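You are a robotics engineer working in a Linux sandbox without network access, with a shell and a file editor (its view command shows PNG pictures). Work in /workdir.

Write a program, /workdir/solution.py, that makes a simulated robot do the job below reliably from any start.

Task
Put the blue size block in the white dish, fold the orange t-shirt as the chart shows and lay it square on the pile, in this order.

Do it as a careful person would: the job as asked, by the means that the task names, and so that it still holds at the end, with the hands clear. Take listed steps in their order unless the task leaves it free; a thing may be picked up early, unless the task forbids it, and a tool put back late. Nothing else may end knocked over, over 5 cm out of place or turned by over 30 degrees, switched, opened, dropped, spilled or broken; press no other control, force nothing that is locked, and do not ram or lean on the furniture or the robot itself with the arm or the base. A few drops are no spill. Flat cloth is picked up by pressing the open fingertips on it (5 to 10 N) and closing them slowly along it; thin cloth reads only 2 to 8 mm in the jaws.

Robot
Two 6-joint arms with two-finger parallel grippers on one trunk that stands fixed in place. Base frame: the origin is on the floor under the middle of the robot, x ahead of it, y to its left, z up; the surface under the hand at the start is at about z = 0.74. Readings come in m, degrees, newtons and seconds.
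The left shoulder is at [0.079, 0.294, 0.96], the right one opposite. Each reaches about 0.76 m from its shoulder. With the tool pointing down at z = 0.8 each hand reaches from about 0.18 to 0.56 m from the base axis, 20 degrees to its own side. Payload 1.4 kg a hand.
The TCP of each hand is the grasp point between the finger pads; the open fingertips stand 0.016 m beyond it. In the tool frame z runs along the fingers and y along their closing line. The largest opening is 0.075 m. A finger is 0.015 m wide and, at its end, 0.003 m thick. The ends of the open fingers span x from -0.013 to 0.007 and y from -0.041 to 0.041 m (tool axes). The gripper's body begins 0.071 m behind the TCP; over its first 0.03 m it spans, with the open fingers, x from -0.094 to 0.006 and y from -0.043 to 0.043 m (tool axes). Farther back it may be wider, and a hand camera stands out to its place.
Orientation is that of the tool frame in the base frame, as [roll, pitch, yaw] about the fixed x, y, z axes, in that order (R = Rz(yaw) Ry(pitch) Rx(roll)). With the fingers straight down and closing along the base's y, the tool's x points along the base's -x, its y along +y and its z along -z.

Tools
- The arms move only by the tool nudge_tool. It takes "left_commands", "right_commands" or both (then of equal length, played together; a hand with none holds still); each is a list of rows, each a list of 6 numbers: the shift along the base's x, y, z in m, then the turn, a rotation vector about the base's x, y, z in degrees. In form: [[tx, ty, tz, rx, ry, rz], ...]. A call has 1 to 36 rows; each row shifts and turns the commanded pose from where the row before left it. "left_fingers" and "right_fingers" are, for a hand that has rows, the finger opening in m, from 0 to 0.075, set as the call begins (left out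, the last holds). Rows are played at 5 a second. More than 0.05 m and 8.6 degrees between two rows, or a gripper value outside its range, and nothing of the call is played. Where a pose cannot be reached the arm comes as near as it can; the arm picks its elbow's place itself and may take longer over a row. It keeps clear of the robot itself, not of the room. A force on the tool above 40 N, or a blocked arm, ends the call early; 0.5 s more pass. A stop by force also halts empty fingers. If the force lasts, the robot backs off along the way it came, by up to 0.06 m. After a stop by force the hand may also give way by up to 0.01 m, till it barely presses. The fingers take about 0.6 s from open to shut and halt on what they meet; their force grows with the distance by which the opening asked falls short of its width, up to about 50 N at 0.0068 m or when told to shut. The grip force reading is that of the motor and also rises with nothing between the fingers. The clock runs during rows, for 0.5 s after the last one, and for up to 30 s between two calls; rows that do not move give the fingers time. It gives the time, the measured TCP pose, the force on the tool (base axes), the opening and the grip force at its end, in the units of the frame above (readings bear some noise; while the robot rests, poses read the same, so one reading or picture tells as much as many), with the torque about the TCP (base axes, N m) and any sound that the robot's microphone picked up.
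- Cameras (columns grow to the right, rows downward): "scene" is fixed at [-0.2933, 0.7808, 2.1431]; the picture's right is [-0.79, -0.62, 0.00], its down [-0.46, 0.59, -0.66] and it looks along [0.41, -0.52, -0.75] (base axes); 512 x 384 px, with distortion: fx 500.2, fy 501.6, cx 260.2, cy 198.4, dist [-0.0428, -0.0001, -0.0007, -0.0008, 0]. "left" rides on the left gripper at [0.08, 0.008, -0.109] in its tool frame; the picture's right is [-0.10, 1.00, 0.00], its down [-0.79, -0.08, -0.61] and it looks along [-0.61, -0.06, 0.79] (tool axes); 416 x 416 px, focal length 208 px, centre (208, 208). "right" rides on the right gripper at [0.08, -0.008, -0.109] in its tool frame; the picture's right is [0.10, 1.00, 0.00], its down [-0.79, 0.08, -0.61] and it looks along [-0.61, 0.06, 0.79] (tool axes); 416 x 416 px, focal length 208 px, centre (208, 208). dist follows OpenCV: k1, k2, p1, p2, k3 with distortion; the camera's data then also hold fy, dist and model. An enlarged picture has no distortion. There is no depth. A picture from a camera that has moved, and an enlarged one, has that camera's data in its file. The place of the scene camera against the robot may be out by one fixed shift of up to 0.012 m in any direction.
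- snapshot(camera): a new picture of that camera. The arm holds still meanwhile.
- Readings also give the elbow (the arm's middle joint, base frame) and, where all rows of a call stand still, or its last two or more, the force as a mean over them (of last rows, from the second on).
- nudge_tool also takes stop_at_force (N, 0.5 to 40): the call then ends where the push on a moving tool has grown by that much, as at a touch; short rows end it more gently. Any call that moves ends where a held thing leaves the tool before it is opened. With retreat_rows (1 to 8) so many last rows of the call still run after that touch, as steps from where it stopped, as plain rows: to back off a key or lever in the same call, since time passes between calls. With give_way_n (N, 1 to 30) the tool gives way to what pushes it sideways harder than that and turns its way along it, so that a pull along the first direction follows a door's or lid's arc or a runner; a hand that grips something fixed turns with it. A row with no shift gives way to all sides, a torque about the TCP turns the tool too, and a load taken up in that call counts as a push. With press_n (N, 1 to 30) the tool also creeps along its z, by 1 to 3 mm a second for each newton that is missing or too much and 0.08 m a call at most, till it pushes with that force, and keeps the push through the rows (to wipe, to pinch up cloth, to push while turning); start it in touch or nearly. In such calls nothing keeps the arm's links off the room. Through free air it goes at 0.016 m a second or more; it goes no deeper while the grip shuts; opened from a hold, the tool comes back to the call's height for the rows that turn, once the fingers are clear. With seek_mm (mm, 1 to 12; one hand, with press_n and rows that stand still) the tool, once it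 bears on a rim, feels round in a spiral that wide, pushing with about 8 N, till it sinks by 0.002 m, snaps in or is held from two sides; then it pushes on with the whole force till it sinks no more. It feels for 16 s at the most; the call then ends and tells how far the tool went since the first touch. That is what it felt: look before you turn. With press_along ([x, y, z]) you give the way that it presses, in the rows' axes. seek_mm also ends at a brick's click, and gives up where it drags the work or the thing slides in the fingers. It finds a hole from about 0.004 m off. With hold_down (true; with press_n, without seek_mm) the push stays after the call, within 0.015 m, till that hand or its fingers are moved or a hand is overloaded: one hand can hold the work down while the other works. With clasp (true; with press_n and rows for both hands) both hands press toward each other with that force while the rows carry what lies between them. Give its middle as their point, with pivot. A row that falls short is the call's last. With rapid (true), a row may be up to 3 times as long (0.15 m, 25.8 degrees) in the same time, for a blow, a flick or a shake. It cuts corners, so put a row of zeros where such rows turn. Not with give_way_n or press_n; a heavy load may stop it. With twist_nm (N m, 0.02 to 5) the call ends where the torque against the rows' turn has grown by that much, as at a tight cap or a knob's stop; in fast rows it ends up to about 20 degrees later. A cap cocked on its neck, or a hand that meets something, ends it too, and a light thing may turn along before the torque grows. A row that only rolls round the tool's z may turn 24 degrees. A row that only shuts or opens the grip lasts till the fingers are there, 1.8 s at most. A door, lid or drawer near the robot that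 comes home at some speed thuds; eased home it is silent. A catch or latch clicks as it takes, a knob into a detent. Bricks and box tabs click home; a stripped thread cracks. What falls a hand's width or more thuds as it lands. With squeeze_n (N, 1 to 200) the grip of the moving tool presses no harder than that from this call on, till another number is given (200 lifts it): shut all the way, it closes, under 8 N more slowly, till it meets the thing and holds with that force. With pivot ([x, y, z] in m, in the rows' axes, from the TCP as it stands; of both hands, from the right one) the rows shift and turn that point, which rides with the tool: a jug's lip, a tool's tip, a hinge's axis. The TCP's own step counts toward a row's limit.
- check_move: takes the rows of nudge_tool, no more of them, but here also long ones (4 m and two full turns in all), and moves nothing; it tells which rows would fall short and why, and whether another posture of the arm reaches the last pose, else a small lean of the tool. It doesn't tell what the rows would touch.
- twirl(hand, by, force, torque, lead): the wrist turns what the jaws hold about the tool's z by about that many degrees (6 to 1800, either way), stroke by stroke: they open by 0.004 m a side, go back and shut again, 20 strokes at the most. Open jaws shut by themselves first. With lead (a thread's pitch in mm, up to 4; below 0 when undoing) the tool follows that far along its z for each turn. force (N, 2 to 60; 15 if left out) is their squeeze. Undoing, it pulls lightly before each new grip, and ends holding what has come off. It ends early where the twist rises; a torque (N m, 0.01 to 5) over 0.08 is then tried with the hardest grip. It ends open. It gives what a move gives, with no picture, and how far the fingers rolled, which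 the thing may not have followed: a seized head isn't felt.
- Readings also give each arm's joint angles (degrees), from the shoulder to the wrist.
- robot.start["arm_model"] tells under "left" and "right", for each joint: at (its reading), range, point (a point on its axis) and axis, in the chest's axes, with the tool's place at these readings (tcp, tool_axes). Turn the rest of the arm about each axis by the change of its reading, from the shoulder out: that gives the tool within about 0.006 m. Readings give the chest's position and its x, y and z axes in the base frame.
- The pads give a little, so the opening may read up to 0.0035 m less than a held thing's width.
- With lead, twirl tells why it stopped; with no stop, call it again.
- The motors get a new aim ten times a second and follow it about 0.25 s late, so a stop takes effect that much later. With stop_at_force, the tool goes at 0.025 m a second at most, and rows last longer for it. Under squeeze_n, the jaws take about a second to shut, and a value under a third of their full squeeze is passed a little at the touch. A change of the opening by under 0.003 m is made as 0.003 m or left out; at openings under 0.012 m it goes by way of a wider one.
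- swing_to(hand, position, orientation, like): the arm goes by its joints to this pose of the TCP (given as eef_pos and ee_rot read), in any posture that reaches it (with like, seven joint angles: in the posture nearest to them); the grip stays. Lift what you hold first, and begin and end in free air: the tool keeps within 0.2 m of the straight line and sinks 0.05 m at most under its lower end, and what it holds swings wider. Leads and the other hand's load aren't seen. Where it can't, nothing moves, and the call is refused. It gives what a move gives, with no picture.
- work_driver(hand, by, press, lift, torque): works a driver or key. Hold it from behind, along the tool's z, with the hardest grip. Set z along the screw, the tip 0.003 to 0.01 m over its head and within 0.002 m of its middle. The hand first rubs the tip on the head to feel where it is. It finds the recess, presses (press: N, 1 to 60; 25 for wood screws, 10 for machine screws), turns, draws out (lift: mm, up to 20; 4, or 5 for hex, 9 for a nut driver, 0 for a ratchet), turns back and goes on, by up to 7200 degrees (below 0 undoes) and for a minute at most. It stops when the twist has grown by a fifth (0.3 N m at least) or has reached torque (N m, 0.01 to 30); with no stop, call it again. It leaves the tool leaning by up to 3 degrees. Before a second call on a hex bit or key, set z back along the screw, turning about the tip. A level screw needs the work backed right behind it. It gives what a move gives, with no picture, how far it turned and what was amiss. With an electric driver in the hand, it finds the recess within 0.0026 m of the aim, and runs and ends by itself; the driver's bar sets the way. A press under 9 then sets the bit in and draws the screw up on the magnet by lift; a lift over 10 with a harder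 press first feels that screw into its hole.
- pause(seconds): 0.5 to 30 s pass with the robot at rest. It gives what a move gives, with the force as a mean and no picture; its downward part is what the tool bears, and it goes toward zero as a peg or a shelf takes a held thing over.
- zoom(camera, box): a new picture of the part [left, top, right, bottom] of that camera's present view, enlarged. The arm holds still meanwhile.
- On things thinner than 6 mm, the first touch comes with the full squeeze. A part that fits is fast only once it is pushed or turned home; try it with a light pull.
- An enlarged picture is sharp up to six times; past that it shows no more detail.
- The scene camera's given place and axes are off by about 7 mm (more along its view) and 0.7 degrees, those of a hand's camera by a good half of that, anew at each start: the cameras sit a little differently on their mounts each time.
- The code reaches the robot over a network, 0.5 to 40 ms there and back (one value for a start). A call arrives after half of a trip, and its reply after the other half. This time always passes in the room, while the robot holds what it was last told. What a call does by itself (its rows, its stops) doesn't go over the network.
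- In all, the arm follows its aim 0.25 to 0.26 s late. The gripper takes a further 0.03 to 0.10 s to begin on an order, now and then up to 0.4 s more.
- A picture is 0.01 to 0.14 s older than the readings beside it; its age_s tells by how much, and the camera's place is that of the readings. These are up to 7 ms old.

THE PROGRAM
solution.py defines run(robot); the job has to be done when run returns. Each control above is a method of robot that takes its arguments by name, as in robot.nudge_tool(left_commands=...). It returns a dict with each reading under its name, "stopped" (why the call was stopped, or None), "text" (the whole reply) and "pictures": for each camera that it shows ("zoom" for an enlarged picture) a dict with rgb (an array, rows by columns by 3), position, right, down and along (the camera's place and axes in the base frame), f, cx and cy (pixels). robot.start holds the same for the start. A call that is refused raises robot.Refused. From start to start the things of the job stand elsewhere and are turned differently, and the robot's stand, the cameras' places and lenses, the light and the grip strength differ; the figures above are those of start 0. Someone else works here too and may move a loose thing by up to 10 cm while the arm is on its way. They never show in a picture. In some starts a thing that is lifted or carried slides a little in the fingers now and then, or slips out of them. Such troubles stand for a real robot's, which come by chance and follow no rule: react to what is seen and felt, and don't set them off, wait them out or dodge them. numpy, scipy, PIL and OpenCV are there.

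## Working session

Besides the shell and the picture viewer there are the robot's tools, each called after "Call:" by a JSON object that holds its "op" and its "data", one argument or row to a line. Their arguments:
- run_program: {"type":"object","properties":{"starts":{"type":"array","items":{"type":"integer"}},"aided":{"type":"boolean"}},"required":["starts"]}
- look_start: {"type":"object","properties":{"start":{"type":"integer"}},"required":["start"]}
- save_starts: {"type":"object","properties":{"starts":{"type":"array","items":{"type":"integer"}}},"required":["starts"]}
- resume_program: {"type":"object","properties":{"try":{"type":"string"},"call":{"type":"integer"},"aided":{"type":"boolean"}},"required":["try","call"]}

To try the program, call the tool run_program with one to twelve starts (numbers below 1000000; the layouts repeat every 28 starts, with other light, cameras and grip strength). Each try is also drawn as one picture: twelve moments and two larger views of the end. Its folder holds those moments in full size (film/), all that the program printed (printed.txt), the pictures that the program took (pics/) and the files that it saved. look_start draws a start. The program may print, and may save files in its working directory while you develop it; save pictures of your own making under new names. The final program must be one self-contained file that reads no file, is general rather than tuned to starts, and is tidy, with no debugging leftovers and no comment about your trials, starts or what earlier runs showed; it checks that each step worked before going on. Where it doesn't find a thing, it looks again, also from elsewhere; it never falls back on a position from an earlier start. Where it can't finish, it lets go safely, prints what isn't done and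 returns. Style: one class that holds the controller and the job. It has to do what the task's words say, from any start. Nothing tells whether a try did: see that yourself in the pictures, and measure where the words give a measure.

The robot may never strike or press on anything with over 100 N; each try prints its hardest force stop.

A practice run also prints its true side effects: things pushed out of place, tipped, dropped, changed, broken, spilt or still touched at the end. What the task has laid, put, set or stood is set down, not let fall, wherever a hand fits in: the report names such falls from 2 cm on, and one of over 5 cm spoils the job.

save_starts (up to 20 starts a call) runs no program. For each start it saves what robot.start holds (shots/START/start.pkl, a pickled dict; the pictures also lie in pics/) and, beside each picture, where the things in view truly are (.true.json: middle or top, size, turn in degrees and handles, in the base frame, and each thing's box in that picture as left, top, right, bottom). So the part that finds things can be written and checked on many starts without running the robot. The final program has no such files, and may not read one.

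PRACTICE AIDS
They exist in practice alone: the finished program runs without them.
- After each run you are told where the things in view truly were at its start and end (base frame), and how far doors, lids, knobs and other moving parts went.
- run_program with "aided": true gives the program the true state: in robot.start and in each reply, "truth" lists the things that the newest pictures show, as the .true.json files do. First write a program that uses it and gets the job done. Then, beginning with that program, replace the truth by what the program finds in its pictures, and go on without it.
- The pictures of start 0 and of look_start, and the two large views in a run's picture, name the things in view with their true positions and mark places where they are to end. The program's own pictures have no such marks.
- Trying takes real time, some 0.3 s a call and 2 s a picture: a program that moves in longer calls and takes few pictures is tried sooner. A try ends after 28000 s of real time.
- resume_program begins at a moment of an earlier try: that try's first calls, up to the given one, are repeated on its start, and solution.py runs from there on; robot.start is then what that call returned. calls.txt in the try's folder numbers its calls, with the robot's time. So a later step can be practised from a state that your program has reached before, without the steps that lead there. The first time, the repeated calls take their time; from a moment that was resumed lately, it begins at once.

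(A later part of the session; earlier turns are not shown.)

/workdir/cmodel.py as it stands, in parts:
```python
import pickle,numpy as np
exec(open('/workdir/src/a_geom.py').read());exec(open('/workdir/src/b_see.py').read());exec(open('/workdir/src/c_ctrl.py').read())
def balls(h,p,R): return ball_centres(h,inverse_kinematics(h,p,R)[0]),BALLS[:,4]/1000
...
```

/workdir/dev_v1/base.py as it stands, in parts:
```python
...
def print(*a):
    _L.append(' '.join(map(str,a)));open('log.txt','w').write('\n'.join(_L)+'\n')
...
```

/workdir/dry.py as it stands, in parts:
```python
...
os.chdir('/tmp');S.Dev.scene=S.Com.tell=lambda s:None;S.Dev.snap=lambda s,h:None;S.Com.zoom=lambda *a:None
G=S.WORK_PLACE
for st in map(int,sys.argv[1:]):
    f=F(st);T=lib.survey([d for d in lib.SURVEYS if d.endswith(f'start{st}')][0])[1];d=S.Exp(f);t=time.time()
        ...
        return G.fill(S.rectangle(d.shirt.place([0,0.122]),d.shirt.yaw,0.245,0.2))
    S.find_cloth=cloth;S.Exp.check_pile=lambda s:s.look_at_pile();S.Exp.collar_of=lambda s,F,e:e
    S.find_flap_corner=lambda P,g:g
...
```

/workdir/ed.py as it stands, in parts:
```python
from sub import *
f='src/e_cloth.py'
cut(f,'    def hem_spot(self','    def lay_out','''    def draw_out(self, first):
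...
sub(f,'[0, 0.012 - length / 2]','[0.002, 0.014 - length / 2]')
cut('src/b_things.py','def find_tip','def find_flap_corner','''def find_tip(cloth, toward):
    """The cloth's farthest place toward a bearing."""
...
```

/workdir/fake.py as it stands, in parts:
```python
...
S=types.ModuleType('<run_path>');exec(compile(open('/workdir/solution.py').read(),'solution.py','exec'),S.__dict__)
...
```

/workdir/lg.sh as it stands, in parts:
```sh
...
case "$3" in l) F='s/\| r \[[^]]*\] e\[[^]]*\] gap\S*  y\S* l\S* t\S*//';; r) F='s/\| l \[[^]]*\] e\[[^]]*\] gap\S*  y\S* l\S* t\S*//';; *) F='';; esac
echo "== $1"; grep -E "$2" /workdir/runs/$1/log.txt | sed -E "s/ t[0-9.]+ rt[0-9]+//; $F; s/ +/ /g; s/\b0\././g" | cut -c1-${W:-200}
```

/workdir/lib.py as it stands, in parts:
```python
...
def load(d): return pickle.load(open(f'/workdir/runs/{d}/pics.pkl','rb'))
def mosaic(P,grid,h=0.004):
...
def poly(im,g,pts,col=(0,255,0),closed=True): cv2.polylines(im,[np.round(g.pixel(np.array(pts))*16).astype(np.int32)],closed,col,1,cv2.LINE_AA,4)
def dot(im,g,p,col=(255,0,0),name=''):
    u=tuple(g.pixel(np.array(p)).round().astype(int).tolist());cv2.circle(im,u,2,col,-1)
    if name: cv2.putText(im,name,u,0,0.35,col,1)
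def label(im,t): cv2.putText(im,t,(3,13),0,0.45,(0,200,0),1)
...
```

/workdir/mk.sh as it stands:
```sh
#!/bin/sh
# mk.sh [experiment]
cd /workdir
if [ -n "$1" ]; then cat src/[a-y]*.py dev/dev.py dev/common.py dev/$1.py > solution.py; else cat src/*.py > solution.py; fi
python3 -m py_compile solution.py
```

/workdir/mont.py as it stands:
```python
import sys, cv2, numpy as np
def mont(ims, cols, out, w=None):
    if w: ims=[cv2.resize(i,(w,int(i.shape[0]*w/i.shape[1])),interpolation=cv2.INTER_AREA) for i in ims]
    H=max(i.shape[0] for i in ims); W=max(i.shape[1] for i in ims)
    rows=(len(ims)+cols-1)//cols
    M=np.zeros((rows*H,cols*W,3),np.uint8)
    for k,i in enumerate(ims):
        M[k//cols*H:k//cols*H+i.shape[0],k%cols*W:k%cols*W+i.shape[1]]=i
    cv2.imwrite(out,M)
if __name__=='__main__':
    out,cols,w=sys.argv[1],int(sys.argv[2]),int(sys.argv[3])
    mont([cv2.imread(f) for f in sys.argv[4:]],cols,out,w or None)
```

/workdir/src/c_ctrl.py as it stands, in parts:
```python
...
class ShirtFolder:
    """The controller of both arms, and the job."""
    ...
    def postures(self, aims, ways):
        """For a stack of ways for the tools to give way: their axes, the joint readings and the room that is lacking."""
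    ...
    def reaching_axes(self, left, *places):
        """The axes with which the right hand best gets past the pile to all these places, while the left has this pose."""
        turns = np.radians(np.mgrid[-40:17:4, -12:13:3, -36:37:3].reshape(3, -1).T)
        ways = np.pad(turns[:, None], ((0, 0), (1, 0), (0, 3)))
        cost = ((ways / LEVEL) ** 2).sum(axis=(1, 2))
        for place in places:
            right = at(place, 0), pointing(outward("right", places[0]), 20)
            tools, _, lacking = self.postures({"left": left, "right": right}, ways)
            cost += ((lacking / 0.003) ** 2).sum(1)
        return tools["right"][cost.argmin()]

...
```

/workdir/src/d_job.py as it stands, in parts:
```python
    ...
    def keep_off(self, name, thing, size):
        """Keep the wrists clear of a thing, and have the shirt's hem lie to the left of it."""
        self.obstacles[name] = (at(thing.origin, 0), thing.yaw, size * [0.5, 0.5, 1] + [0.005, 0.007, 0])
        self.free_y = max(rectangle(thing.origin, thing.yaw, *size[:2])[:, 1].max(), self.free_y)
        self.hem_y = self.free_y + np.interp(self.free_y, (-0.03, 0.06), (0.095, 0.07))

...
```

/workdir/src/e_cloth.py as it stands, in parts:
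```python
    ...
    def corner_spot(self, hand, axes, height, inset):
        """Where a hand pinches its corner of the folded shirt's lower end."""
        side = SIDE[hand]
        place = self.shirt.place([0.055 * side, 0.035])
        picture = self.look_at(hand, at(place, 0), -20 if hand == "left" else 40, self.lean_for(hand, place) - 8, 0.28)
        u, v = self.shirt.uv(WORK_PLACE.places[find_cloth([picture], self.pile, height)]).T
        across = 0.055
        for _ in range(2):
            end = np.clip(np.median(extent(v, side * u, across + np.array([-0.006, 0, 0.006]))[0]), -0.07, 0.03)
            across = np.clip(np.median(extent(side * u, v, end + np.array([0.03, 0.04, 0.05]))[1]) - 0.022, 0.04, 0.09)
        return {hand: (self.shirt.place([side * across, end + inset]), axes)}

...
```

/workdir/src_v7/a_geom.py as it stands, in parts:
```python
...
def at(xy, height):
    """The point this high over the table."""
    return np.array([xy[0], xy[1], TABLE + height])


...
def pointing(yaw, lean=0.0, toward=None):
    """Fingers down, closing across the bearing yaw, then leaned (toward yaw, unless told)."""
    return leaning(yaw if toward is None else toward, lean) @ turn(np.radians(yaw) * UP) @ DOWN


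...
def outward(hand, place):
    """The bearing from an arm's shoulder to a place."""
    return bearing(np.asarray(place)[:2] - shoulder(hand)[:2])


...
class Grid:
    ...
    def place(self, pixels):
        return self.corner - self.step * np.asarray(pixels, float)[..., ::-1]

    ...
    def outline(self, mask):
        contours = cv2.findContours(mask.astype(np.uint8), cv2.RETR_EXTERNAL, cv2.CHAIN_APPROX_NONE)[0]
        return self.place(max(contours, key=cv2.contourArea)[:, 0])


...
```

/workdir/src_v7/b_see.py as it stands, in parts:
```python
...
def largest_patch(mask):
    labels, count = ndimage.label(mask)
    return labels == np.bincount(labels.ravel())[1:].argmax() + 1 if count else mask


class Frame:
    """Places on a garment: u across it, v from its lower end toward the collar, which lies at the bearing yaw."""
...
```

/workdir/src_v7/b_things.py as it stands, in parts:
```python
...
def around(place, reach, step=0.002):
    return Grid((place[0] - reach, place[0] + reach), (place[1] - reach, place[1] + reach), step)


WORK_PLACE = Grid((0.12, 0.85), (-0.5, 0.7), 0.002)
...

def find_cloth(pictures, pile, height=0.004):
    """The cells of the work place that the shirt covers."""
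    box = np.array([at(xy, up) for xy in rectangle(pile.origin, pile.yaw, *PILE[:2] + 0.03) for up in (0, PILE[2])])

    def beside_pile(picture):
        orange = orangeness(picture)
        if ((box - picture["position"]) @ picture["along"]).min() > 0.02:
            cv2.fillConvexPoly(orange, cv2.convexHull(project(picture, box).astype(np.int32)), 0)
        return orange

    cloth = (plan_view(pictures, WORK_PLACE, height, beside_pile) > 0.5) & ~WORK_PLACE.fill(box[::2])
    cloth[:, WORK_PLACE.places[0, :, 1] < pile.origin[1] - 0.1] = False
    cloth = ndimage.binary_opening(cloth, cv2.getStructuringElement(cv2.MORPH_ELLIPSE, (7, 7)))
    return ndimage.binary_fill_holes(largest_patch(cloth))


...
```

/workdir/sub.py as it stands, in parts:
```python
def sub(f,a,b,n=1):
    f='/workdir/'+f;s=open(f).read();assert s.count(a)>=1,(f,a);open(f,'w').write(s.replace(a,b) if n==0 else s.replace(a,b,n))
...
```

```bash
cd /workdir && cat t8.py; for s in 45 41; do grep -E "^#[0-9]+ .* strip|PINCH strip|END" runs/033_start$s/log.txt | sed -n 4,24p | sed -E 's/ rt[0-9]+//; s/ t[0-9.]+ / /' | cut -c1-170; echo; done
```

```text
"""t8.py out step cols run:tag:hand[:half[:h]] views centred where that hand pinched next"""
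from lib import *
out,step,cols=sys.argv[1],float(sys.argv[2]),int(sys.argv[3]);ims=[]
for a in sys.argv[4:]:
    r,tag,hand,*o=a.split(':');half=float(o[0]) if o else .08;h=float(o[1]) if len(o)>1 else .005
    for d in sorted(glob.glob(f'runs/{r}' if 'start' in r else f'runs/{r}_*'),key=lambda d:int(d.split('start')[1]) if os.path.isdir(d) else 0):
      if not os.path.exists(d+'/pics.pkl'): continue
      A=load(d[5:]);ST=pickle.load(open(d+'/states.pkl','rb'))
      G=[]
      for p in [p for p in A if p['tag']==tag and p['hand'] in HANDS]:
        if G and p['call']-G[-1][-1]['call']<=3 and len(G[-1])<3: G[-1].append(p)
        else: G.append([p])
      for P in G:
        c=[n for n in sorted(ST) if n>P[-1]['call'] and ST[n]['state']['opening'][hand]==0]
        if not c or c[0]-P[-1]['call']>6: continue
        st=ST[c[0]]['state'];pl,R=st['aim'][hand];op=ST[max(n for n in ST if n<c[0])]['state']['opening'][hand]
        g=around(pl,half,step);im=mosaic(P,g,h)
        for sg in(1,-1):
            f=pl+sg*R[:,1]*op/2;poly(im,g,[f+R[:,0]*.0075,f-R[:,0]*.0075],(0,255,255),False)
        t=P[-1]['truth'].get('orange t-shirt')
        if t:
            for n,q in zip(['H1','H2','S2','S1','N'],t['own_corners']+[t['neck']]): dot(im,g,q,name=n)
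        L=[l for l in open(d+'/log.txt') if l.startswith(f'#{c[0]} ')]
        gap=L[0].split('| '+hand[0])[1].split('gap')[1].split()[0] if L else ''
        label(im,d[5:]+' '+gap);ims.append(im)
mont(ims,cols,out)
#121 strip | l [0.338 0.357 1.029] e[ 1  2 -1] gap75.0  y0 l6 t1 | r [ 0.249 -0.279  0.982] e[-1  1 -3] gap74.7  y30 l-0 t0 
#123 stripL | l [0.479 0.004 0.893] e[-2  1  0] gap75.0  y-20 l21 t-0 | r [ 0.249 -0.279  0.982] e[-1  1 -3] gap74.7  y30 l-0 t0 
#124 stripL | l [0.479 0.004 0.893] e[-2  1  0] gap75.0  y-20 l21 t-0 | r [ 0.249 -0.279  0.982] e[-1  1 -3] gap74.7  y30 l-0 t0 
#126 strip | l [ 0.5   -0.03   0.744] e[ 1 -1 11] gap48.0  y-3 l18 t3 | r [ 0.249 -0.279  0.982] e[-1  1 -3] gap74.7  y30 l-0 t0 
#127 strip | l [ 0.502 -0.031  0.746] e[ 3 -2 11] gap4.0  y-3 l18 t3 | r [ 0.249 -0.279  0.982] e[-1  1 -3] gap74.7  y30 l-0 t0 
PINCH strip [0.048 0.009] l 4.0 y-3 l18 F6
#128 strip | l [ 0.5   -0.028  0.754] e[ 1  1 -1] gap3.7  y-5 l31 t-45 | r [ 0.249 -0.279  0.982] e[-1  1 -3] gap74.7  y30 l-0 t0 
#129 stripR | l [ 0.5   -0.028  0.756] e[1 1 0] gap3.7  y-7 l35 t-48 | r [ 0.392 -0.008  0.896] e[-2 -3  1] gap74.7  y40 l13 t1 
#130 stripR | l [ 0.5   -0.029  0.757] e[1 1 0] gap3.7  y-7 l35 t-48 | r [ 0.392 -0.008  0.896] e[-2 -3  1] gap74.7  y40 l13 t1 
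#132 strip | l [ 0.5   -0.028  0.757] e[1 1 1] gap3.7  y-13 l27 t-49 | r [0.419 0.009 0.75 ] e[11  6 17] gap47.7  y4 l36 t9 
#133 strip | l [ 0.501 -0.028  0.757] e[2 0 1] gap3.7  y-14 l29 t-49 | r [0.412 0.007 0.748] e[4 4 6] gap1.5  y4 l34 t9 
PINCH strip [0.048 0.009] r 1.5 y4 l34 F3
#134 strip | l [ 0.499 -0.029  0.753] e[ 0  0 -3] gap3.7  y-11 l33 t-50 | r [0.405 0.003 0.827] e[-2  0 -4] gap47.7  y4 l29 t6 
#135 stripR | l [ 0.499 -0.028  0.752] e[ 0  1 -3] gap3.7  y-7 l35 t-49 | r [ 0.394 -0.005  0.894] e[-1  0  0] gap74.7  y40 l13 t1 
#136 stripR | l [ 0.499 -0.029  0.753] e[ 0  1 -3] gap3.7  y-7 l36 t-49 | r [ 0.394 -0.005  0.894] e[-1  0  0] gap74.7  y40 l13 t1 
#138 strip | l [ 0.5   -0.029  0.757] e[1 1 1] gap3.7  y-13 l27 t-49 | r [0.417 0.011 0.75 ] e[ 9  7 17] gap50.8  y5 l36 t9 
#139 strip | l [ 0.501 -0.029  0.756] e[2 0 0] gap3.7  y-13 l28 t-49 | r [0.413 0.008 0.748] e[6 5 6] gap2.5  y5 l34 t9 
PINCH strip [0.051 0.009] r 2.5 y5 l34 F2
#140 strip | l [ 0.499 -0.028  0.753] e[ 0  1 -2] gap3.7  y-11 l33 t-50 | r [0.403 0.003 0.826] e[-4  0 -6] gap51.2  y3 l29 t6 
#141 stripR | l [ 0.5   -0.029  0.754] e[ 1  0 -2] gap3.7  y-7 l36 t-48 | r [ 0.392 -0.006  0.895] e[-3  0  1] gap75.0  y40 l13 t1 
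#142 stripR | l [ 0.5   -0.029  0.753] e[ 1  0 -3] gap3.7  y-7 l36 t-48 | r [ 0.392 -0.005  0.896] e[-3  0  1] gap75.0  y40 l13 t1 

#126 strip | l [0.346 0.368 1.028] e[ 5  0 -1] gap75.0  y0 l10 t2 | r [ 0.25  -0.278  0.987] e[0 2 3] gap75.0  y30 l0 t-0  head pan, tilt: [-0.3, 62.2]
#127 strip | l [0.346 0.367 1.029] e[ 5  0 -1] gap75.0  y0 l10 t2 | r [ 0.25  -0.278  0.987] e[0 2 3] gap75.0  y30 l0 t-0  head pan, tilt: [-0.3, 62.2]
#129 stripL | l [0.471 0.016 0.892] e[-3  4 -2] gap75.0  y-20 l19 t0 | r [ 0.25  -0.278  0.987] e[0 2 3] gap75.0  y30 l0 t-0  head pan, tilt: [-0.3, 62.2]
#130 stripL | l [0.471 0.016 0.892] e[-3  4 -1] gap75.0  y-20 l19 t0 | r [ 0.25  -0.278  0.987] e[0 2 3] gap75.0  y30 l0 t-0  head pan, tilt: [-0.3, 62.2]
#132 strip | l [ 0.496 -0.021  0.745] e[ 4  0 12] gap48.1  y-7 l20 t3 | r [ 0.25  -0.278  0.987] e[0 2 3] gap75.0  y30 l0 t-0  head pan, tilt: [-0.3, 62.2]
#133 strip | l [ 0.498 -0.019  0.745] e[ 6  2 10] gap4.2  y-7 l20 t4 | r [ 0.25  -0.279  0.987] e[0 2 3] gap75.0  y30 l0 t-0  head pan, tilt: [-0.3, 62.2]
PINCH strip [0.048 0.009] l 4.2 y-7 l20 F13
#134 strip | l [ 0.496 -0.02   0.757] e[3 1 1] gap3.8  y-10 l35 t-45 | r [ 0.25  -0.278  0.987] e[0 2 2] gap75.0  y30 l0 t-0  head pan, tilt: [-0.3, 62.2]
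#135 stripR | l [ 0.495 -0.02   0.756] e[3 1 0] gap3.6  y-12 l42 t-48 | r [0.38  0.008 0.897] e[-3 -2  3] gap75.0  y40 l14 t1  head pan, tilt: [-0.3, 62.2]
#137 strip | l [ 0.493 -0.02   0.752] e[ 1  2 -4] gap3.6  y-23 l31 t-52 | r [0.407 0.025 0.75 ] e[ 9  6 18] gap48.1  y-0 l27 t11  head pan, tilt: [-0.3, 62.2]
#138 strip | l [ 0.492 -0.02   0.755] e[ 1  2 -1] gap3.6  y-23 l29 t-51 | r [0.398 0.019 0.748] e[1 1 7] gap0.0  y-1 l25 t9  head pan, tilt: [-0.3, 62.2]
PINCH strip [0.048 0.009] r 0.0 y-1 l25 F3
#139 strip | l [ 0.493 -0.02   0.753] e[ 1  1 -3] gap3.6  y-17 l38 t-51 | r [0.393 0.015 0.826] e[-3 -3 -5] gap48.1  y-1 l23 t8  head pan, tilt: [-0.3, 62.2]
#140 stripR | l [ 0.493 -0.02   0.753] e[ 2  1 -3] gap3.6  y-13 l41 t-50 | r [0.383 0.007 0.895] e[ 0 -3  1] gap75.0  y40 l14 t1  head pan, tilt: [-0.3, 62.2]
#141 stripR | l [ 0.494 -0.021  0.755] e[ 2  1 -1] gap3.6  y-13 l40 t-50 | r [0.383 0.007 0.895] e[ 0 -3  0] gap75.0  y40 l14 t1  head pan, tilt: [-0.3, 62.2]
#143 strip | l [ 0.493 -0.021  0.753] e[ 1  1 -3] gap3.6  y-14 l33 t-48 | r [ 0.403 -0.005  0.747] e[ 7  7 14] gap51.0  y4 l33 t7  head pan, tilt: [-0.3, 62.2]
#144 strip | l [ 0.493 -0.02   0.754] e[ 1  1 -3] gap3.6  y-13 l32 t-48 | r [ 0.402 -0.007  0.746] e[6 5 8] gap4.6  y3 l32 t7  head pan, tilt: [-0.3, 62.2]
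PINCH strip [0.051 0.009] r 4.6 y3 l32 F6
END [ 0.436 -0.028] 89.2 0.48 [ 0.058 -0.042]
#145 strip | l [ 0.493 -0.088  0.963] e[ 0 -3 -2] gap3.6  y-12 l27 t-33 | r [ 0.392 -0.087  0.964] e[ 0 -2 -1] gap4.4  y3 l29 t19  head pan, tilt: [-0.3, 62.2]
#148 strip | l [0.499 0.141 0.772] e[ 3 -1  4] gap3.6  y-12 l21 t-30 | r [0.398 0.137 0.771] e[ 2 -6  3] gap4.4  y3 l30 t19  head pan, tilt: [-0.3, 62.2]
```

```bash
cd /workdir && cat > t14.py <<'E'
from lib import *
ims=[]
for d in sys.argv[1:]:
    A=load(d);ST=pickle.load(open(f'runs/{d}/states.pkl','rb'))
    for p in [p for p in A if p['tag']=='stripR'][:2]:
        st=ST[p['call']]['state'];F=Frame(*st['shirt'][1:]);pile=Frame(*st['pile'][1:])
        g=around(F.place([0,0.02]),0.12,0.0007);im=mosaic([p],g,0.008);m=find_cloth([p],pile,0.008)
        poly(im,g,WORK_PLACE.outline(m));dot(im,g,F.origin,name='o');dot(im,g,F.place([-.055,0]));dot(im,g,F.place([.055,0]))
        c=[n for n in sorted(ST) if n>p['call'] and ST[n]['state']['opening']['right']==0][0];pl,R=ST[c]['state']['aim']['right']
        for sg in(1,-1):
            f=pl+sg*R[:,1]*.024;poly(im,g,[f+R[:,0]*.0075,f-R[:,0]*.0075],(0,255,255),False)
        label(im,d);ims.append(im)
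mont(ims,4,'v/a.png')
E
python3 t14.py 033_start45 033_start41 033_start34 033_start38 033_start42 033_start63
```

```text
(no output)
```

View /workdir/v/a.png

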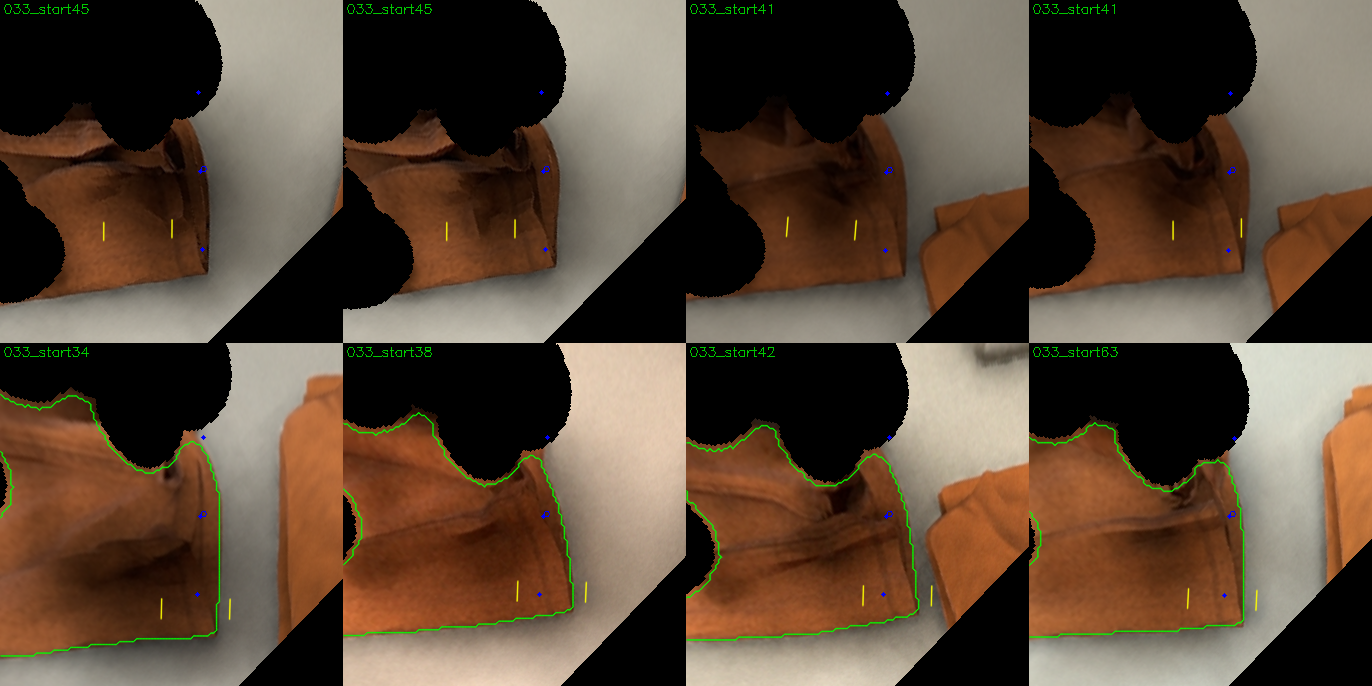

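```bash
cd /workdir && python3 - <<'E'
from sub import *
sub('src/d_job.py','(-0.03, 0.06), (0.095, 0.07)','(-0.055, -0.02), (0.095, 0.07)')
sub('src/b_things.py','''def find_cloth(pictures, pile, height=0.004):
    """The cells of the work place that the shirt covers."""''','''def orange_cells(pictures, pile, height):
    """The cells of the work place beside the pile in which orange cloth shows."""''')
sub('src/b_things.py','''    cloth = ndimage.binary_opening(cloth, cv2.getStructuringElement(cv2.MORPH_ELLIPSE, (7, 7)))
    return ndimage.binary_fill_holes(largest_patch(cloth))
''','''    return ndimage.binary_opening(cloth, cv2.getStructuringElement(cv2.MORPH_ELLIPSE, (7, 7)))


def find_cloth(pictures, pile, height=0.004):
    """The cells of the work place that the shirt covers."""
    return ndimage.binary_fill_holes(largest_patch(orange_cells(pictures, pile, height)))
''')
sub('src/e_cloth.py','''WORK_PLACE.places[find_cloth([picture], self.pile, height)]''','''WORK_PLACE.places[orange_cells([picture], self.pile, height)]''')
sub('dry.py','S.find_cloth=cloth;','S.find_cloth=S.orange_cells=cloth;')
E
./mk.sh e22 && OFS=0.02,-0.02 V='PINCH one' python3 dry.py 0 18 3 6 8 11 1 2>&1 | cut -c1-200
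```

```text
0 18 249 edge 0.157 hem 0.13
#26 t52.0 shake | l [0.38  0.03  1.335]  y11 l55 t-67 | r [ 0.25  -0.28   0.985]  y30 l0 t-0  CL n34 269/30/2/91
#42 t95.4 H1 | l [0.58  0.118 0.874]  y-40 l30 t6 | r [0.299 0.12  0.875]  y57 l24 t6  CL n11 15/29/22/56
#48 t111.0 wipe | l [0.427 0.362 0.711]  y10 l0 t-0 | r [0.496 0.1   0.78 ]  y51 l32 t-0  CL n12 82/154/12/7
PINCH one [0.054 0.007] l 4.0 y11 l28 t-0 F1 r 4.0 y52 l38 t0 F0
18 19 246 edge 0.27 hem 0.132
#27 t57.3 shake | l [0.41  0.692 0.925]  y-2 l12 t13 | r [ 0.25  -0.28   0.985]  y30 l-0 t0  CL n24 295/125/5/251
#48 t109.4 wipe | l [0.47  0.364 0.711]  y9 l0 t-0 | r [0.539 0.102 0.78 ]  y20 l37 t11  CL n11 114/181/12/3
PINCH one [0.054 0.007] l 4.0 y11 l28 t-0 F0 r 4.0 y1 l42 t3 F1
3 16 245 edge 0.17 hem 0.086
#66 t150.8 wipe | l [0.429 0.326 0.711]  y4 l-0 t-0 | r [0.578 0.056 0.78 ]  y49 l34 t-6  CL n18 72/156/12/-2
PINCH one [0.054 0.007] l 4.0 y7 l28 t0 F1 r 4.0 y59 l39 t8 F1
#73 t166.1 one | l [0.518 0.392 0.754]  y7 l28 t0 | r [0.465 0.088 0.754]  y36 l33 t-0  CL n9 193/164/13/4
6 15 242 edge 0.22 hem 0.051
PINCH one [0.054 0.007] l 4.0 y5 l29 t-0 F1 r 4.0 y55 l27 t-16 F1
8 12 244 edge 0.17 hem 0.04
PINCH one [0.054 0.007] l 4.0 y4 l29 t-0 F1 r 4.0 y32 l32 t0 F1
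11 13 245 edge 0.17 hem 0.042
PINCH one [0.054 0.007] l 4.0 y4 l29 t0 F1 r 4.0 y32 l31 t0 F1
1 13 242 edge 0.157 hem 0.05
PINCH one [0.054 0.007] l 4.0 y4 l29 t-0 F1 r 4.0 y32 l32 t0 F0
```

```bash
cd /workdir && grep -h "PINCH one" runs/03[13]_start*/log.txt | sed -E 's/.* r /r /' | tr '\n' ';'; cat > t15.py <<'E'
from lib import *
d='033_start34';ST=pickle.load(open(f'runs/{d}/states.pkl','rb'));s0=ST[max(ST)]['state']
c=ShirtFolder.__new__(ShirtFolder);c.__dict__.update(s0);print(c.obstacles['pile'])
left=(at((0.66,0.37),0),pointing(5,28))
for place in [(0.58,0.035),(0.56,0.035),(0.58,0.06)]:
  for yaw in (-10,0,10,20,30,45,60,75):
    o=[]
    for lean in range(22,50,3):
        t,j,l=c.postures({'left':left,'right':(at(place,0),pointing(yaw,lean))},np.zeros((1,2,6)));o.append(f"{l[0].max()*1000:3.0f}@{l[0].argmax():3d}")
    print(place,yaw,*o)
E
python3 t15.py
```

```text
r 2.9 y31 l30 t0 F4;r 2.3 y27 l26 t0 F5;r 1.8 y28 l26 t0 F4;r 1.8 y29 l26 t0 F3;r 2.9 y28 l27 t0 F3;r 3.2 y28 l27 t0 F8;r 3.0 y27 l26 t0 F5;r 2.3 y29 l28 t0 F5;r 2.2 y31 l29 t0 F1;r 2.2 y48 l38 t1 F1;r 2.5 y27 l26 t0 F3;r 2.3 y31 l29 t-0 F3;r 2.4 y32 l30 t0 F2;r 1.9 y34 l31 t-0 F3;r 0.0 y28 l27 t-0 F1;r 0.0 y28 l26 t0 F5;r 4.0 y28 l26 t1 F2;r 3.0 y30 l27 t0 F3;r 2.3 y30 l26 t0 F4;r 3.8 y29 l26 t0 F3;r 3.2 y29 l26 t0 F3;r 1.9 y27 l28 t0 F2;r 2.5 y40 l42 t0 F4;r 2.8 y29 l32 t0 F1;r 0.0 y69 l39 t-22 F12;r 0.0 y67 l39 t-21 F4;r 0.0 y69 l41 t-24 F5;r 1.2 y19 l52 t6 F6;r 1.9 y22 l52 t7 F12;(array([ 0.39 , -0.125,  0.74 ]), -3.1640236725688236, array([0.121, 0.105, 0.041]))
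(0.58, 0.035) -10  51@ 88  41@ 88  32@ 88  22@ 88  13@ 88   5@ 88   0@  0   0@  0   0@  0   5@144
(0.58, 0.035) 0  45@ 88  33@ 88  22@ 88  12@ 88   1@ 88   0@  0   0@  0   0@  0   0@  0   5@144
(0.58, 0.035) 10  40@ 88  28@ 88  16@ 88   4@ 88   0@  0   1@157   5@157   7@157   8@157   8@157
(0.58, 0.035) 20  37@ 88  24@ 88  11@ 88   0@  0   6@157  14@157  21@157  30@157  33@157  34@157
(0.58, 0.035) 30  36@ 88  22@ 88   9@ 88   0@  0   6@157  14@157  21@157  30@157  38@157  46@157
(0.58, 0.035) 45  37@ 88  24@ 88  11@ 88   0@  0   6@157  14@157  21@157  30@157  38@157  46@157
(0.58, 0.035) 60  42@ 88  30@ 88  18@ 88   6@ 88   6@157  14@157  21@157  30@157  35@157  35@157
(0.58, 0.035) 75  50@ 88  40@ 88  31@ 88  21@ 88  12@ 88   3@ 88   0@  0   0@  0   0@  0   5@144
(0.56, 0.035) -10  35@ 88  25@ 88  16@ 88   7@ 88   0@  0   0@  0   0@  0   0@  0   0@  0   5@144
(0.56, 0.035) 0  29@ 88  18@ 88   7@ 88   0@  0   0@  0   0@  0   0@  0   0@  0   0@  0   5@144
(0.56, 0.035) 10  24@ 88  12@ 88   0@  0   0@  0   0@  0   2@157   6@157   8@157   9@157   9@157
(0.56, 0.035) 20  20@ 88   8@ 88   0@  0   0@  0   6@157  14@157  21@157  30@157  34@157  35@157
(0.56, 0.035) 30  19@ 88   6@ 88   0@  0   0@  0   6@157  14@157  21@157  30@157  38@157  46@157
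(0.56, 0.035) 45  20@ 88   7@ 88   0@  0   0@  0   6@157  14@157  21@157  30@157  38@157  46@157
(0.56, 0.035) 60  24@ 88  12@ 88   1@ 88   0@  0   6@157  14@157  21@157  30@157  38@157  46@157
(0.56, 0.035) 75  33@ 88  23@ 88  13@ 88   3@ 88   1@157   7@157  12@157  15@157  15@157  16@157
(0.58, 0.06) -10  66@ 88  57@ 88  48@ 88  39@ 88  30@ 88  21@ 88  13@ 88   5@ 88   0@  0   5@144
(0.58, 0.06) 0  60@ 88  49@ 88  38@ 88  27@ 88  17@ 88   7@ 88   0@  0   0@  0   0@  0   5@144
(0.58, 0.06) 10  55@ 88  43@ 88  31@ 88  19@ 88   7@ 88   0@  0   0@  0   0@  0   0@  0   5@144
(0.58, 0.06) 20  51@ 88  38@ 88  26@ 88  13@ 88   1@ 88   0@157   5@157   7@157   8@157   9@157
(0.58, 0.06) 30  50@ 88  36@ 88  23@ 88  10@ 88   5@157  13@157  21@157  30@157  32@157  33@157
(0.58, 0.06) 45  50@ 88  37@ 88  24@ 88  11@ 88   6@157  14@157  21@157  30@157  38@157  46@157
(0.58, 0.06) 60  55@ 88  43@ 88  31@ 88  19@ 88   7@ 88  14@157  21@157  30@157  36@157  37@157
(0.58, 0.06) 75  63@ 88  53@ 88  43@ 88  33@ 88  23@ 88  14@ 88   5@ 88   0@  0   0@  0   5@144
```

```bash
cd /workdir && python3 - <<'E'
from sub import *
sub('src/c_ctrl.py','right = at(place, 0), pointing(outward("right", places[0]), 20)','right = at(place, -0.004), pointing(outward("right", places[0]), 20)')
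sub('dry.py','G=S.WORK_PLACE\n','''G=S.WORK_PLACE;tp=S.ShirtFolder.true_pose
S.ShirtFolder.true_pose=lambda s,h:(np.maximum(tp(s,h)[0],[-9,-9,0.745]),tp(s,h)[1])
''')
E
./mk.sh e22 && OFS=0.02,-0.02 V='PINCH one' python3 dry.py 0 18 3 6 2 5 2>&1 | cut -c1-200
```

```text
0 13 245 edge 0.157 hem 0.13
#26 t51.8 shake | l [0.38  0.03  1.335]  y11 l55 t-67 | r [ 0.25  -0.28   0.985]  y30 l0 t-0  CL n33 269/41/2/112
#42 t94.6 H1 | l [0.58  0.118 0.874]  y-40 l30 t6 | r [0.299 0.12  0.875]  y57 l24 t6  CL n11 15/29/22/56
PINCH one [0.054 0.007] l 4.0 y11 l28 t-0 F1 r 4.0 y51 l38 t0 F0
18 12 242 edge 0.27 hem 0.132
#27 t57.1 shake | l [0.41  0.692 0.925]  y-2 l12 t13 | r [ 0.25  -0.28   0.985]  y30 l-0 t0  CL n24 295/125/5/251
PINCH one [0.054 0.007] l 4.0 y11 l28 t-0 F0 r 4.0 y2 l44 t-0 F1
3 11 240 edge 0.17 hem 0.086
PINCH one [0.054 0.007] l 4.0 y7 l28 t-0 F1 r 4.0 y53 l33 t-3 F1
6 11 237 edge 0.22 hem 0.051
PINCH one [0.054 0.007] l 4.0 y5 l29 t0 F1 r 4.0 y12 l32 t-0 F1
2 11 239 edge 0.27 hem 0.03
PINCH one [0.054 0.007] l 4.0 y3 l29 t0 F1 r 4.0 y27 l32 t0 F0
5 11 240 edge 0.157 hem 0.042
PINCH one [0.054 0.007] l 4.0 y4 l29 t-0 F1 r 4.0 y32 l32 t0 F1
```

```bash
cd /workdir; ./mk.sh e22
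```

```text
(no output)
```

Call:
{"op": "run_program", "data": {
  "starts": [84,102,90,92,97,101,87,85,89,95,86,88],
  "aided": true
}}

```text
start 84: the program ran to its end; ended at 290 s after 174 calls; force stops 0; side effects: none; picture: runs/034_start84/film.png
truly, at the start (base frame, m): blue size block middle [0.284, -0.052, 0.791], turned -78.0 degrees; white dish top [0.57, -0.211, 0.744], turned -86.0 degrees; orange t-shirt middle [0.4, 0.198, 0.762], its own corners (two of the hem, then the upper outer ends) [[0.355, 0.185, 0.746], [0.371, 0.196, 0.741], [0.457, 0.142, 0.741], [0.287, 0.295, 0.743]], the middle of its top edge [0.463, 0.262, 0.742], 21% lying open; folded orange t-shirt middle [0.319, -0.051, 0.771], turned -83.0 degrees; folded orange t-shirt middle [0.331, -0.041, 0.75], turned -85.0 degrees; white dish middle [0.57, -0.211, 0.751], turned -86.0 degrees; folding chart middle [0.741, -0.091, 0.873], turned -92.0 degrees
truly, at the end (base frame, m): blue size block middle [0.567, -0.209, 0.754], turned -89.0 degrees; white dish top [0.57, -0.211, 0.744], turned -86.0 degrees; orange t-shirt middle [0.329, -0.058, 0.796], its own corners (two of the hem, then the upper outer ends) [[0.424, 0.012, 0.788], [0.43, -0.105, 0.789], [0.365, -0.052, 0.802], [0.385, 0.003, 0.791]], the middle of its top edge [0.449, -0.053, 0.765], 28% lying open; folded orange t-shirt middle [0.319, -0.051, 0.771], turned -83.0 degrees; folded orange t-shirt middle [0.331, -0.041, 0.75], turned -85.0 degrees

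start 102: the program ran to its end; ended at 86 s after 88 calls; force stops 0; side effects: none; picture: runs/034_start102/film.png
truly, at the start (base frame, m): blue size block middle [0.427, -0.051, 0.791], turned -102.0 degrees; white dish top [0.7, -0.203, 0.744], turned -91.0 degrees; orange t-shirt middle [0.532, 0.274, 0.762], its own corners (two of the hem, then the upper outer ends) [[0.489, 0.256, 0.746], [0.504, 0.269, 0.741], [0.595, 0.225, 0.741], [0.409, 0.358, 0.743]], the middle of its top edge [0.587, 0.345, 0.742], 21% lying open; folded orange t-shirt middle [0.459, -0.064, 0.771], turned -106.0 degrees; folded orange t-shirt middle [0.469, -0.064, 0.75], turned -109.0 degrees
truly, at the end (base frame, m): blue size block middle [0.427, -0.051, 0.791], turned -102.0 degrees; white dish top [0.7, -0.203, 0.744], turned -91.0 degrees; orange t-shirt middle [0.532, 0.274, 0.762], its own corners (two of the hem, then the upper outer ends) [[0.489, 0.256, 0.746], [0.504, 0.269, 0.741], [0.595, 0.225, 0.741], [0.409, 0.358, 0.743]], the middle of its top edge [0.587, 0.345, 0.742], 21% lying open; folded orange t-shirt middle [0.459, -0.064, 0.771], turned -106.0 degrees
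Not done: put the block in the dish, fold the shirt, lay it on the pile (the pile was not found).
AttributeError: 'Exp' object has no attribute 'pile'

start 90: the program ran to its end; ended at 329 s after 197 calls; force stops 0; side effects: none; picture: runs/034_start90/film.png
truly, at the start (base frame, m): blue size block middle [0.356, -0.117, 0.791], turned -87.0 degrees; white dish top [0.623, -0.213, 0.744], turned -68.0 degrees; orange t-shirt middle [0.477, 0.188, 0.762], its own corners (two of the hem, then the upper outer ends) [[0.43, 0.191, 0.746], [0.449, 0.196, 0.741], [0.511, 0.116, 0.741], [0.404, 0.317, 0.743]], the middle of its top edge [0.558, 0.226, 0.742], 21% lying open; folded orange t-shirt middle [0.39, -0.121, 0.771], turned -92.0 degrees; folded orange t-shirt middle [0.399, -0.12, 0.75], turned -95.0 degrees; white dish middle [0.623, -0.213, 0.751], turned -68.0 degrees
truly, at the end (base frame, m): orange t-shirt middle [0.384, -0.108, 0.799], its own corners (two of the hem, then the upper outer ends) [[0.473, -0.047, 0.794], [0.46, -0.133, 0.786], [0.41, -0.079, 0.817], [0.453, -0.082, 0.791]], the middle of its top edge [0.523, -0.099, 0.771], 26% lying open; folded orange t-shirt middle [0.39, -0.121, 0.771], turned -92.0 degrees; folded orange t-shirt middle [0.399, -0.12, 0.75], turned -95.0 degrees

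start 92: the program ran to its end; ended at 314 s after 178 calls; force stops 0; side effects: none; picture: runs/034_start92/film.png
truly, at the start (base frame, m): blue size block middle [0.314, -0.212, 0.791], turned -95.0 degrees; white dish top [0.596, -0.114, 0.744], turned -90.0 degrees; orange t-shirt middle [0.48, 0.174, 0.762], its own corners (two of the hem, then the upper outer ends) [[0.437, 0.193, 0.746], [0.457, 0.191, 0.741], [0.487, 0.094, 0.741], [0.457, 0.32, 0.743]], the middle of its top edge [0.569, 0.181, 0.742], 21% lying open; folded orange t-shirt middle [0.348, -0.222, 0.771], turned -100.0 degrees; folded orange t-shirt middle [0.357, -0.226, 0.75], turned -103.0 degrees; white dish middle [0.596, -0.114, 0.751], turned -90.0 degrees
truly, at the end (base frame, m): blue size block middle [0.596, -0.112, 0.754], turned -90.0 degrees; white dish top [0.597, -0.114, 0.744], turned -90.0 degrees; orange t-shirt middle [0.341, -0.231, 0.796], its own corners (two of the hem, then the upper outer ends) [[0.439, -0.232, 0.783], [0.431, -0.319, 0.788], [0.389, -0.215, 0.801], [0.366, -0.261, 0.789]], the middle of its top edge [0.469, -0.25, 0.776], 29% lying open; folded orange t-shirt middle [0.348, -0.222, 0.771], turned -100.0 degrees; folded orange t-shirt middle [0.357, -0.226, 0.75], turned -103.0 degrees

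start 97: the program ran to its end; ended at 304 s after 175 calls; force stops 0; side effects: none; picture: runs/034_start97/film.png
truly, at the start (base frame, m): blue size block middle [0.273, -0.178, 0.791], turned -76.0 degrees; white dish top [0.546, -0.32, 0.744], turned -111.0 degrees; orange t-shirt middle [0.404, 0.058, 0.762], its own corners (two of the hem, then the upper outer ends) [[0.357, 0.066, 0.746], [0.377, 0.069, 0.741], [0.431, -0.017, 0.741], [0.344, 0.194, 0.743]], the middle of its top edge [0.488, 0.088, 0.742], 21% lying open; folded orange t-shirt middle [0.308, -0.176, 0.771], turned -80.0 degrees; folded orange t-shirt middle [0.319, -0.164, 0.75], turned -83.0 degrees; white dish middle [0.546, -0.32, 0.751], turned -111.0 degrees; folding chart middle [0.722, -0.146, 0.873], turned -89.0 degrees
truly, at the end (base frame, m): blue size block middle [0.546, -0.318, 0.754], turned -114.0 degrees; white dish top [0.546, -0.32, 0.744], turned -111.0 degrees; orange t-shirt middle [0.312, -0.184, 0.796], its own corners (two of the hem, then the upper outer ends) [[0.394, -0.11, 0.789], [0.424, -0.201, 0.785], [0.349, -0.184, 0.793], [0.36, -0.142, 0.786]], the middle of its top edge [0.436, -0.178, 0.772], 29% lying open; folded orange t-shirt middle [0.308, -0.176, 0.771], turned -80.0 degrees; folded orange t-shirt middle [0.319, -0.164, 0.75], turned -83.0 degrees; yellow cloth middle [0.381, 0.611, 0.755], its own corners [[0.459, 0.695, 0.743], [0.442, 0.656, 0.743], [0.291, 0.543, 0.743], [0.3, 0.698, 0.743]], 38% lying open; white dish middle [0.546, -0.32, 0.751], turned -111.0 degrees

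start 101: the program ran to its end; ended at 395 s after 238 calls; force stops 0; side effects: none; picture: runs/034_start101/film.png
truly, at the start (base frame, m): blue size block middle [0.333, -0.216, 0.791], turned -101.0 degrees; white dish top [0.594, -0.245, 0.744], turned -91.0 degrees; orange t-shirt middle [0.348, 0.181, 0.762], its own corners (two of the hem, then the upper outer ends) [[0.301, 0.179, 0.746], [0.319, 0.186, 0.741], [0.39, 0.113, 0.741], [0.262, 0.302, 0.744]], the middle of its top edge [0.424, 0.227, 0.742], 21% lying open; folded orange t-shirt middle [0.365, -0.229, 0.771], turned -106.0 degrees; folded orange t-shirt middle [0.375, -0.23, 0.75], turned -108.0 degrees; white dish middle [0.594, -0.245, 0.751], turned -91.0 degrees
truly, at the end (base frame, m): blue size block middle [0.593, -0.245, 0.754], turned -90.0 degrees; white dish top [0.594, -0.245, 0.744], turned -91.0 degrees; orange t-shirt middle [0.366, -0.24, 0.795], its own corners (two of the hem, then the upper outer ends) [[0.468, -0.236, 0.79], [0.445, -0.347, 0.781], [0.415, -0.239, 0.795], [0.44, -0.219, 0.798]], the middle of its top edge [0.483, -0.281, 0.769], 29% lying open; folded orange t-shirt middle [0.365, -0.229, 0.771], turned -106.0 degrees; folded orange t-shirt middle [0.375, -0.23, 0.75], turned -108.0 degrees
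Not done: lay it on the pile (the shirt does not lie square and face up on the pile).

start 87: the program ran to its end; ended at 328 s after 189 calls; force stops 0; side effects: none; picture: runs/034_start87/film.png
truly, at the start (base frame, m): blue size block middle [0.323, -0.114, 0.791], turned -70.0 degrees; white dish top [0.587, -0.16, 0.744], turned -79.0 degrees; orange t-shirt middle [0.353, 0.189, 0.762], its own corners (two of the hem, then the upper outer ends) [[0.307, 0.199, 0.746], [0.327, 0.201, 0.741], [0.376, 0.112, 0.741], [0.301, 0.328, 0.743]], the middle of its top edge [0.439, 0.214, 0.742], 21% lying open; folded orange t-shirt middle [0.357, -0.109, 0.771], turned -75.0 degrees; folded orange t-shirt middle [0.367, -0.096, 0.75], turned -78.0 degrees; white dish middle [0.587, -0.16, 0.751], turned -79.0 degrees
truly, at the end (base frame, m): blue size block middle [0.587, -0.158, 0.754], turned -80.0 degrees; white dish top [0.587, -0.16, 0.744], turned -79.0 degrees; orange t-shirt middle [0.348, -0.105, 0.796], its own corners (two of the hem, then the upper outer ends) [[0.426, -0.051, 0.796], [0.448, -0.117, 0.786], [0.382, -0.075, 0.799], [0.403, -0.042, 0.803]], the middle of its top edge [0.476, -0.074, 0.778], 28% lying open; folded orange t-shirt middle [0.357, -0.109, 0.771], turned -75.0 degrees; folded orange t-shirt middle [0.367, -0.096, 0.75], turned -78.0 degrees; yellow cloth middle [0.429, 0.712, 0.756], its own corners [[0.508, 0.796, 0.743], [0.491, 0.756, 0.743], [0.347, 0.638, 0.743], [0.347, 0.798, 0.743]], 39% lying open

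start 85: the program ran to its end; ended at 330 s after 192 calls; force stops 0; side effects: none; picture: runs/034_start85/film.png
truly, at the start (base frame, m): blue size block middle [0.288, -0.155, 0.791], turned -68.0 degrees; white dish top [0.55, -0.18, 0.744], turned -90.0 degrees; orange t-shirt middle [0.417, 0.228, 0.762], its own corners (two of the hem, then the upper outer ends) [[0.369, 0.227, 0.746], [0.388, 0.233, 0.741], [0.457, 0.159, 0.741], [0.332, 0.35, 0.744]], the middle of its top edge [0.494, 0.273, 0.742], 21% lying open; folded orange t-shirt middle [0.322, -0.149, 0.771], turned -73.0 degrees; folded orange t-shirt middle [0.331, -0.136, 0.75], turned -76.0 degrees; white dish middle [0.55, -0.18, 0.751], turned -90.0 degrees; folding chart middle [0.718, -0.077, 0.873], turned -91.0 degrees
truly, at the end (base frame, m): blue size block middle [0.548, -0.177, 0.754], turned -88.0 degrees; white dish top [0.55, -0.18, 0.744], turned -90.0 degrees; orange t-shirt middle [0.313, -0.142, 0.796], its own corners (two of the hem, then the upper outer ends) [[0.398, -0.079, 0.793], [0.423, -0.134, 0.788], [0.32, -0.11, 0.803], [0.365, -0.108, 0.79]], the middle of its top edge [0.435, -0.095, 0.775], 28% lying open; folded orange t-shirt middle [0.322, -0.149, 0.771], turned -73.0 degrees; folded orange t-shirt middle [0.331, -0.136, 0.75], turned -76.0 degrees; white dish middle [0.55, -0.18, 0.751], turned -90.0 degrees

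start 89: the program ran to its end; ended at 307 s after 179 calls; force stops 0; side effects: none; picture: runs/034_start89/film.png
truly, at the start (base frame, m): blue size block middle [0.279, -0.148, 0.791], turned -89.0 degrees; white dish top [0.54, -0.167, 0.744], turned -98.0 degrees; orange t-shirt middle [0.307, 0.169, 0.762], its own corners (two of the hem, then the upper outer ends) [[0.26, 0.161, 0.746], [0.278, 0.171, 0.741], [0.358, 0.107, 0.741], [0.206, 0.278, 0.743]], the middle of its top edge [0.376, 0.226, 0.742], 21% lying open; folded orange t-shirt middle [0.313, -0.154, 0.771], turned -94.0 degrees; folded orange t-shirt middle [0.323, -0.154, 0.75], turned -96.0 degrees; white dish middle [0.54, -0.167, 0.751], turned -98.0 degrees; folding chart middle [0.723, -0.01, 0.873], turned -90.0 degrees
truly, at the end (base frame, m): blue size block middle [0.539, -0.163, 0.754], turned -97.0 degrees; white dish top [0.54, -0.167, 0.744], turned -98.0 degrees; orange t-shirt middle [0.307, -0.146, 0.798], its own corners (two of the hem, then the upper outer ends) [[0.403, -0.13, 0.783], [0.405, -0.184, 0.79], [0.335, -0.124, 0.815], [0.37, -0.118, 0.803]], the middle of its top edge [0.442, -0.145, 0.777], 26% lying open; folded orange t-shirt middle [0.313, -0.154, 0.771], turned -94.0 degrees; folded orange t-shirt middle [0.323, -0.154, 0.75], turned -96.0 degrees; white dish middle [0.54, -0.167, 0.751], turned -98.0 degrees

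start 95: the program ran to its end; ended at 326 s after 188 calls; force stops 0; side effects: none; picture: runs/034_start95/film.png
truly, at the start (base frame, m): blue size block middle [0.346, -0.208, 0.791], turned -54.0 degrees; white dish top [0.608, -0.231, 0.744], turned -96.0 degrees; orange t-shirt middle [0.44, 0.14, 0.762], its own corners (two of the hem, then the upper outer ends) [[0.396, 0.122, 0.746], [0.412, 0.135, 0.741], [0.503, 0.09, 0.741], [0.318, 0.224, 0.743]], the middle of its top edge [0.496, 0.21, 0.742], 21% lying open; folded orange t-shirt middle [0.378, -0.193, 0.771], turned -59.0 degrees; folded orange t-shirt middle [0.383, -0.184, 0.75], turned -61.0 degrees; white dish middle [0.608, -0.231, 0.751], turned -96.0 degrees
truly, at the end (base frame, m): blue size block middle [0.606, -0.223, 0.754], turned -95.0 degrees; white dish top [0.608, -0.231, 0.744], turned -96.0 degrees; orange t-shirt middle [0.37, -0.188, 0.793], its own corners (two of the hem, then the upper outer ends) [[0.427, -0.081, 0.786], [0.475, -0.161, 0.788], [0.39, -0.165, 0.807], [0.406, -0.139, 0.787]], the middle of its top edge [0.476, -0.117, 0.779], 30% lying open; folded orange t-shirt middle [0.378, -0.193, 0.771], turned -59.0 degrees; folded orange t-shirt middle [0.383, -0.184, 0.75], turned -61.0 degrees; yellow cloth middle [0.428, 0.664, 0.756], its own corners [[0.508, 0.746, 0.743], [0.491, 0.706, 0.743], [0.34, 0.602, 0.743], [0.352, 0.752, 0.743]], 38% lying open

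start 86: the program ran to its end; ended at 370 s after 237 calls; force stops 0; side effects: none; picture: runs/034_start86/film.png
truly, at the start (base frame, m): blue size block middle [0.42, -0.168, 0.791], turned -93.0 degrees; white dish top [0.694, -0.183, 0.744], turned -83.0 degrees; orange t-shirt middle [0.589, 0.2, 0.762], its own corners (two of the hem, then the upper outer ends) [[0.545, 0.216, 0.746], [0.565, 0.216, 0.741], [0.603, 0.121, 0.741], [0.555, 0.345, 0.743]], the middle of its top edge [0.678, 0.215, 0.742], 21% lying open; folded orange t-shirt middle [0.454, -0.176, 0.771], turned -97.0 degrees; folded orange t-shirt middle [0.463, -0.18, 0.75], turned -100.0 degrees; white dish middle [0.694, -0.183, 0.751], turned -83.0 degrees
truly, at the end (base frame, m): blue size block middle [0.693, -0.176, 0.754], turned -67.0 degrees; white dish top [0.695, -0.184, 0.744], turned -83.0 degrees; orange t-shirt middle [0.439, -0.176, 0.796], its own corners (two of the hem, then the upper outer ends) [[0.537, -0.164, 0.801], [0.525, -0.241, 0.798], [0.439, -0.193, 0.797], [0.514, -0.148, 0.793]], the middle of its top edge [0.572, -0.198, 0.781], 28% lying open; folded orange t-shirt middle [0.454, -0.176, 0.771], turned -97.0 degrees; folded orange t-shirt middle [0.463, -0.18, 0.75], turned -100.0 degrees

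start 88: the program ran to its end; ended at 335 s after 196 calls; force stops 0; side effects: none; picture: runs/034_start88/film.png
truly, at the start (base frame, m): blue size block middle [0.293, -0.258, 0.791], turned -72.0 degrees; white dish top [0.56, -0.222, 0.744], turned -91.0 degrees; orange t-shirt middle [0.365, 0.081, 0.762], its own corners (two of the hem, then the upper outer ends) [[0.321, 0.098, 0.746], [0.341, 0.097, 0.741], [0.378, 0.002, 0.741], [0.332, 0.226, 0.743]], the middle of its top edge [0.454, 0.095, 0.742], 21% lying open; folded orange t-shirt middle [0.327, -0.253, 0.771], turned -77.0 degrees; folded orange t-shirt middle [0.338, -0.24, 0.75], turned -79.0 degrees; white dish middle [0.56, -0.222, 0.751], turned -91.0 degrees
truly, at the end (base frame, m): blue size block middle [0.56, -0.221, 0.754], turned -90.0 degrees; white dish top [0.56, -0.222, 0.744], turned -91.0 degrees; orange t-shirt middle [0.313, -0.255, 0.797], its own corners (two of the hem, then the upper outer ends) [[0.384, -0.202, 0.79], [0.416, -0.281, 0.797], [0.352, -0.229, 0.81], [0.37, -0.187, 0.799]], the middle of its top edge [0.444, -0.228, 0.783], 28% lying open; folded orange t-shirt middle [0.327, -0.253, 0.771], turned -76.0 degrees; folded orange t-shirt middle [0.338, -0.24, 0.75], turned -79.0 degrees; yellow cloth middle [0.378, 0.613, 0.756], its own corners [[0.458, 0.695, 0.743], [0.441, 0.656, 0.743], [0.291, 0.554, 0.743], [0.302, 0.702, 0.743]], 38% lying open; orange dusting brush middle [0.187, 0.735, 0.782], turned -90.0 degrees; white dish middle [0.56, -0.222, 0.751], turned -91.0 degrees
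```

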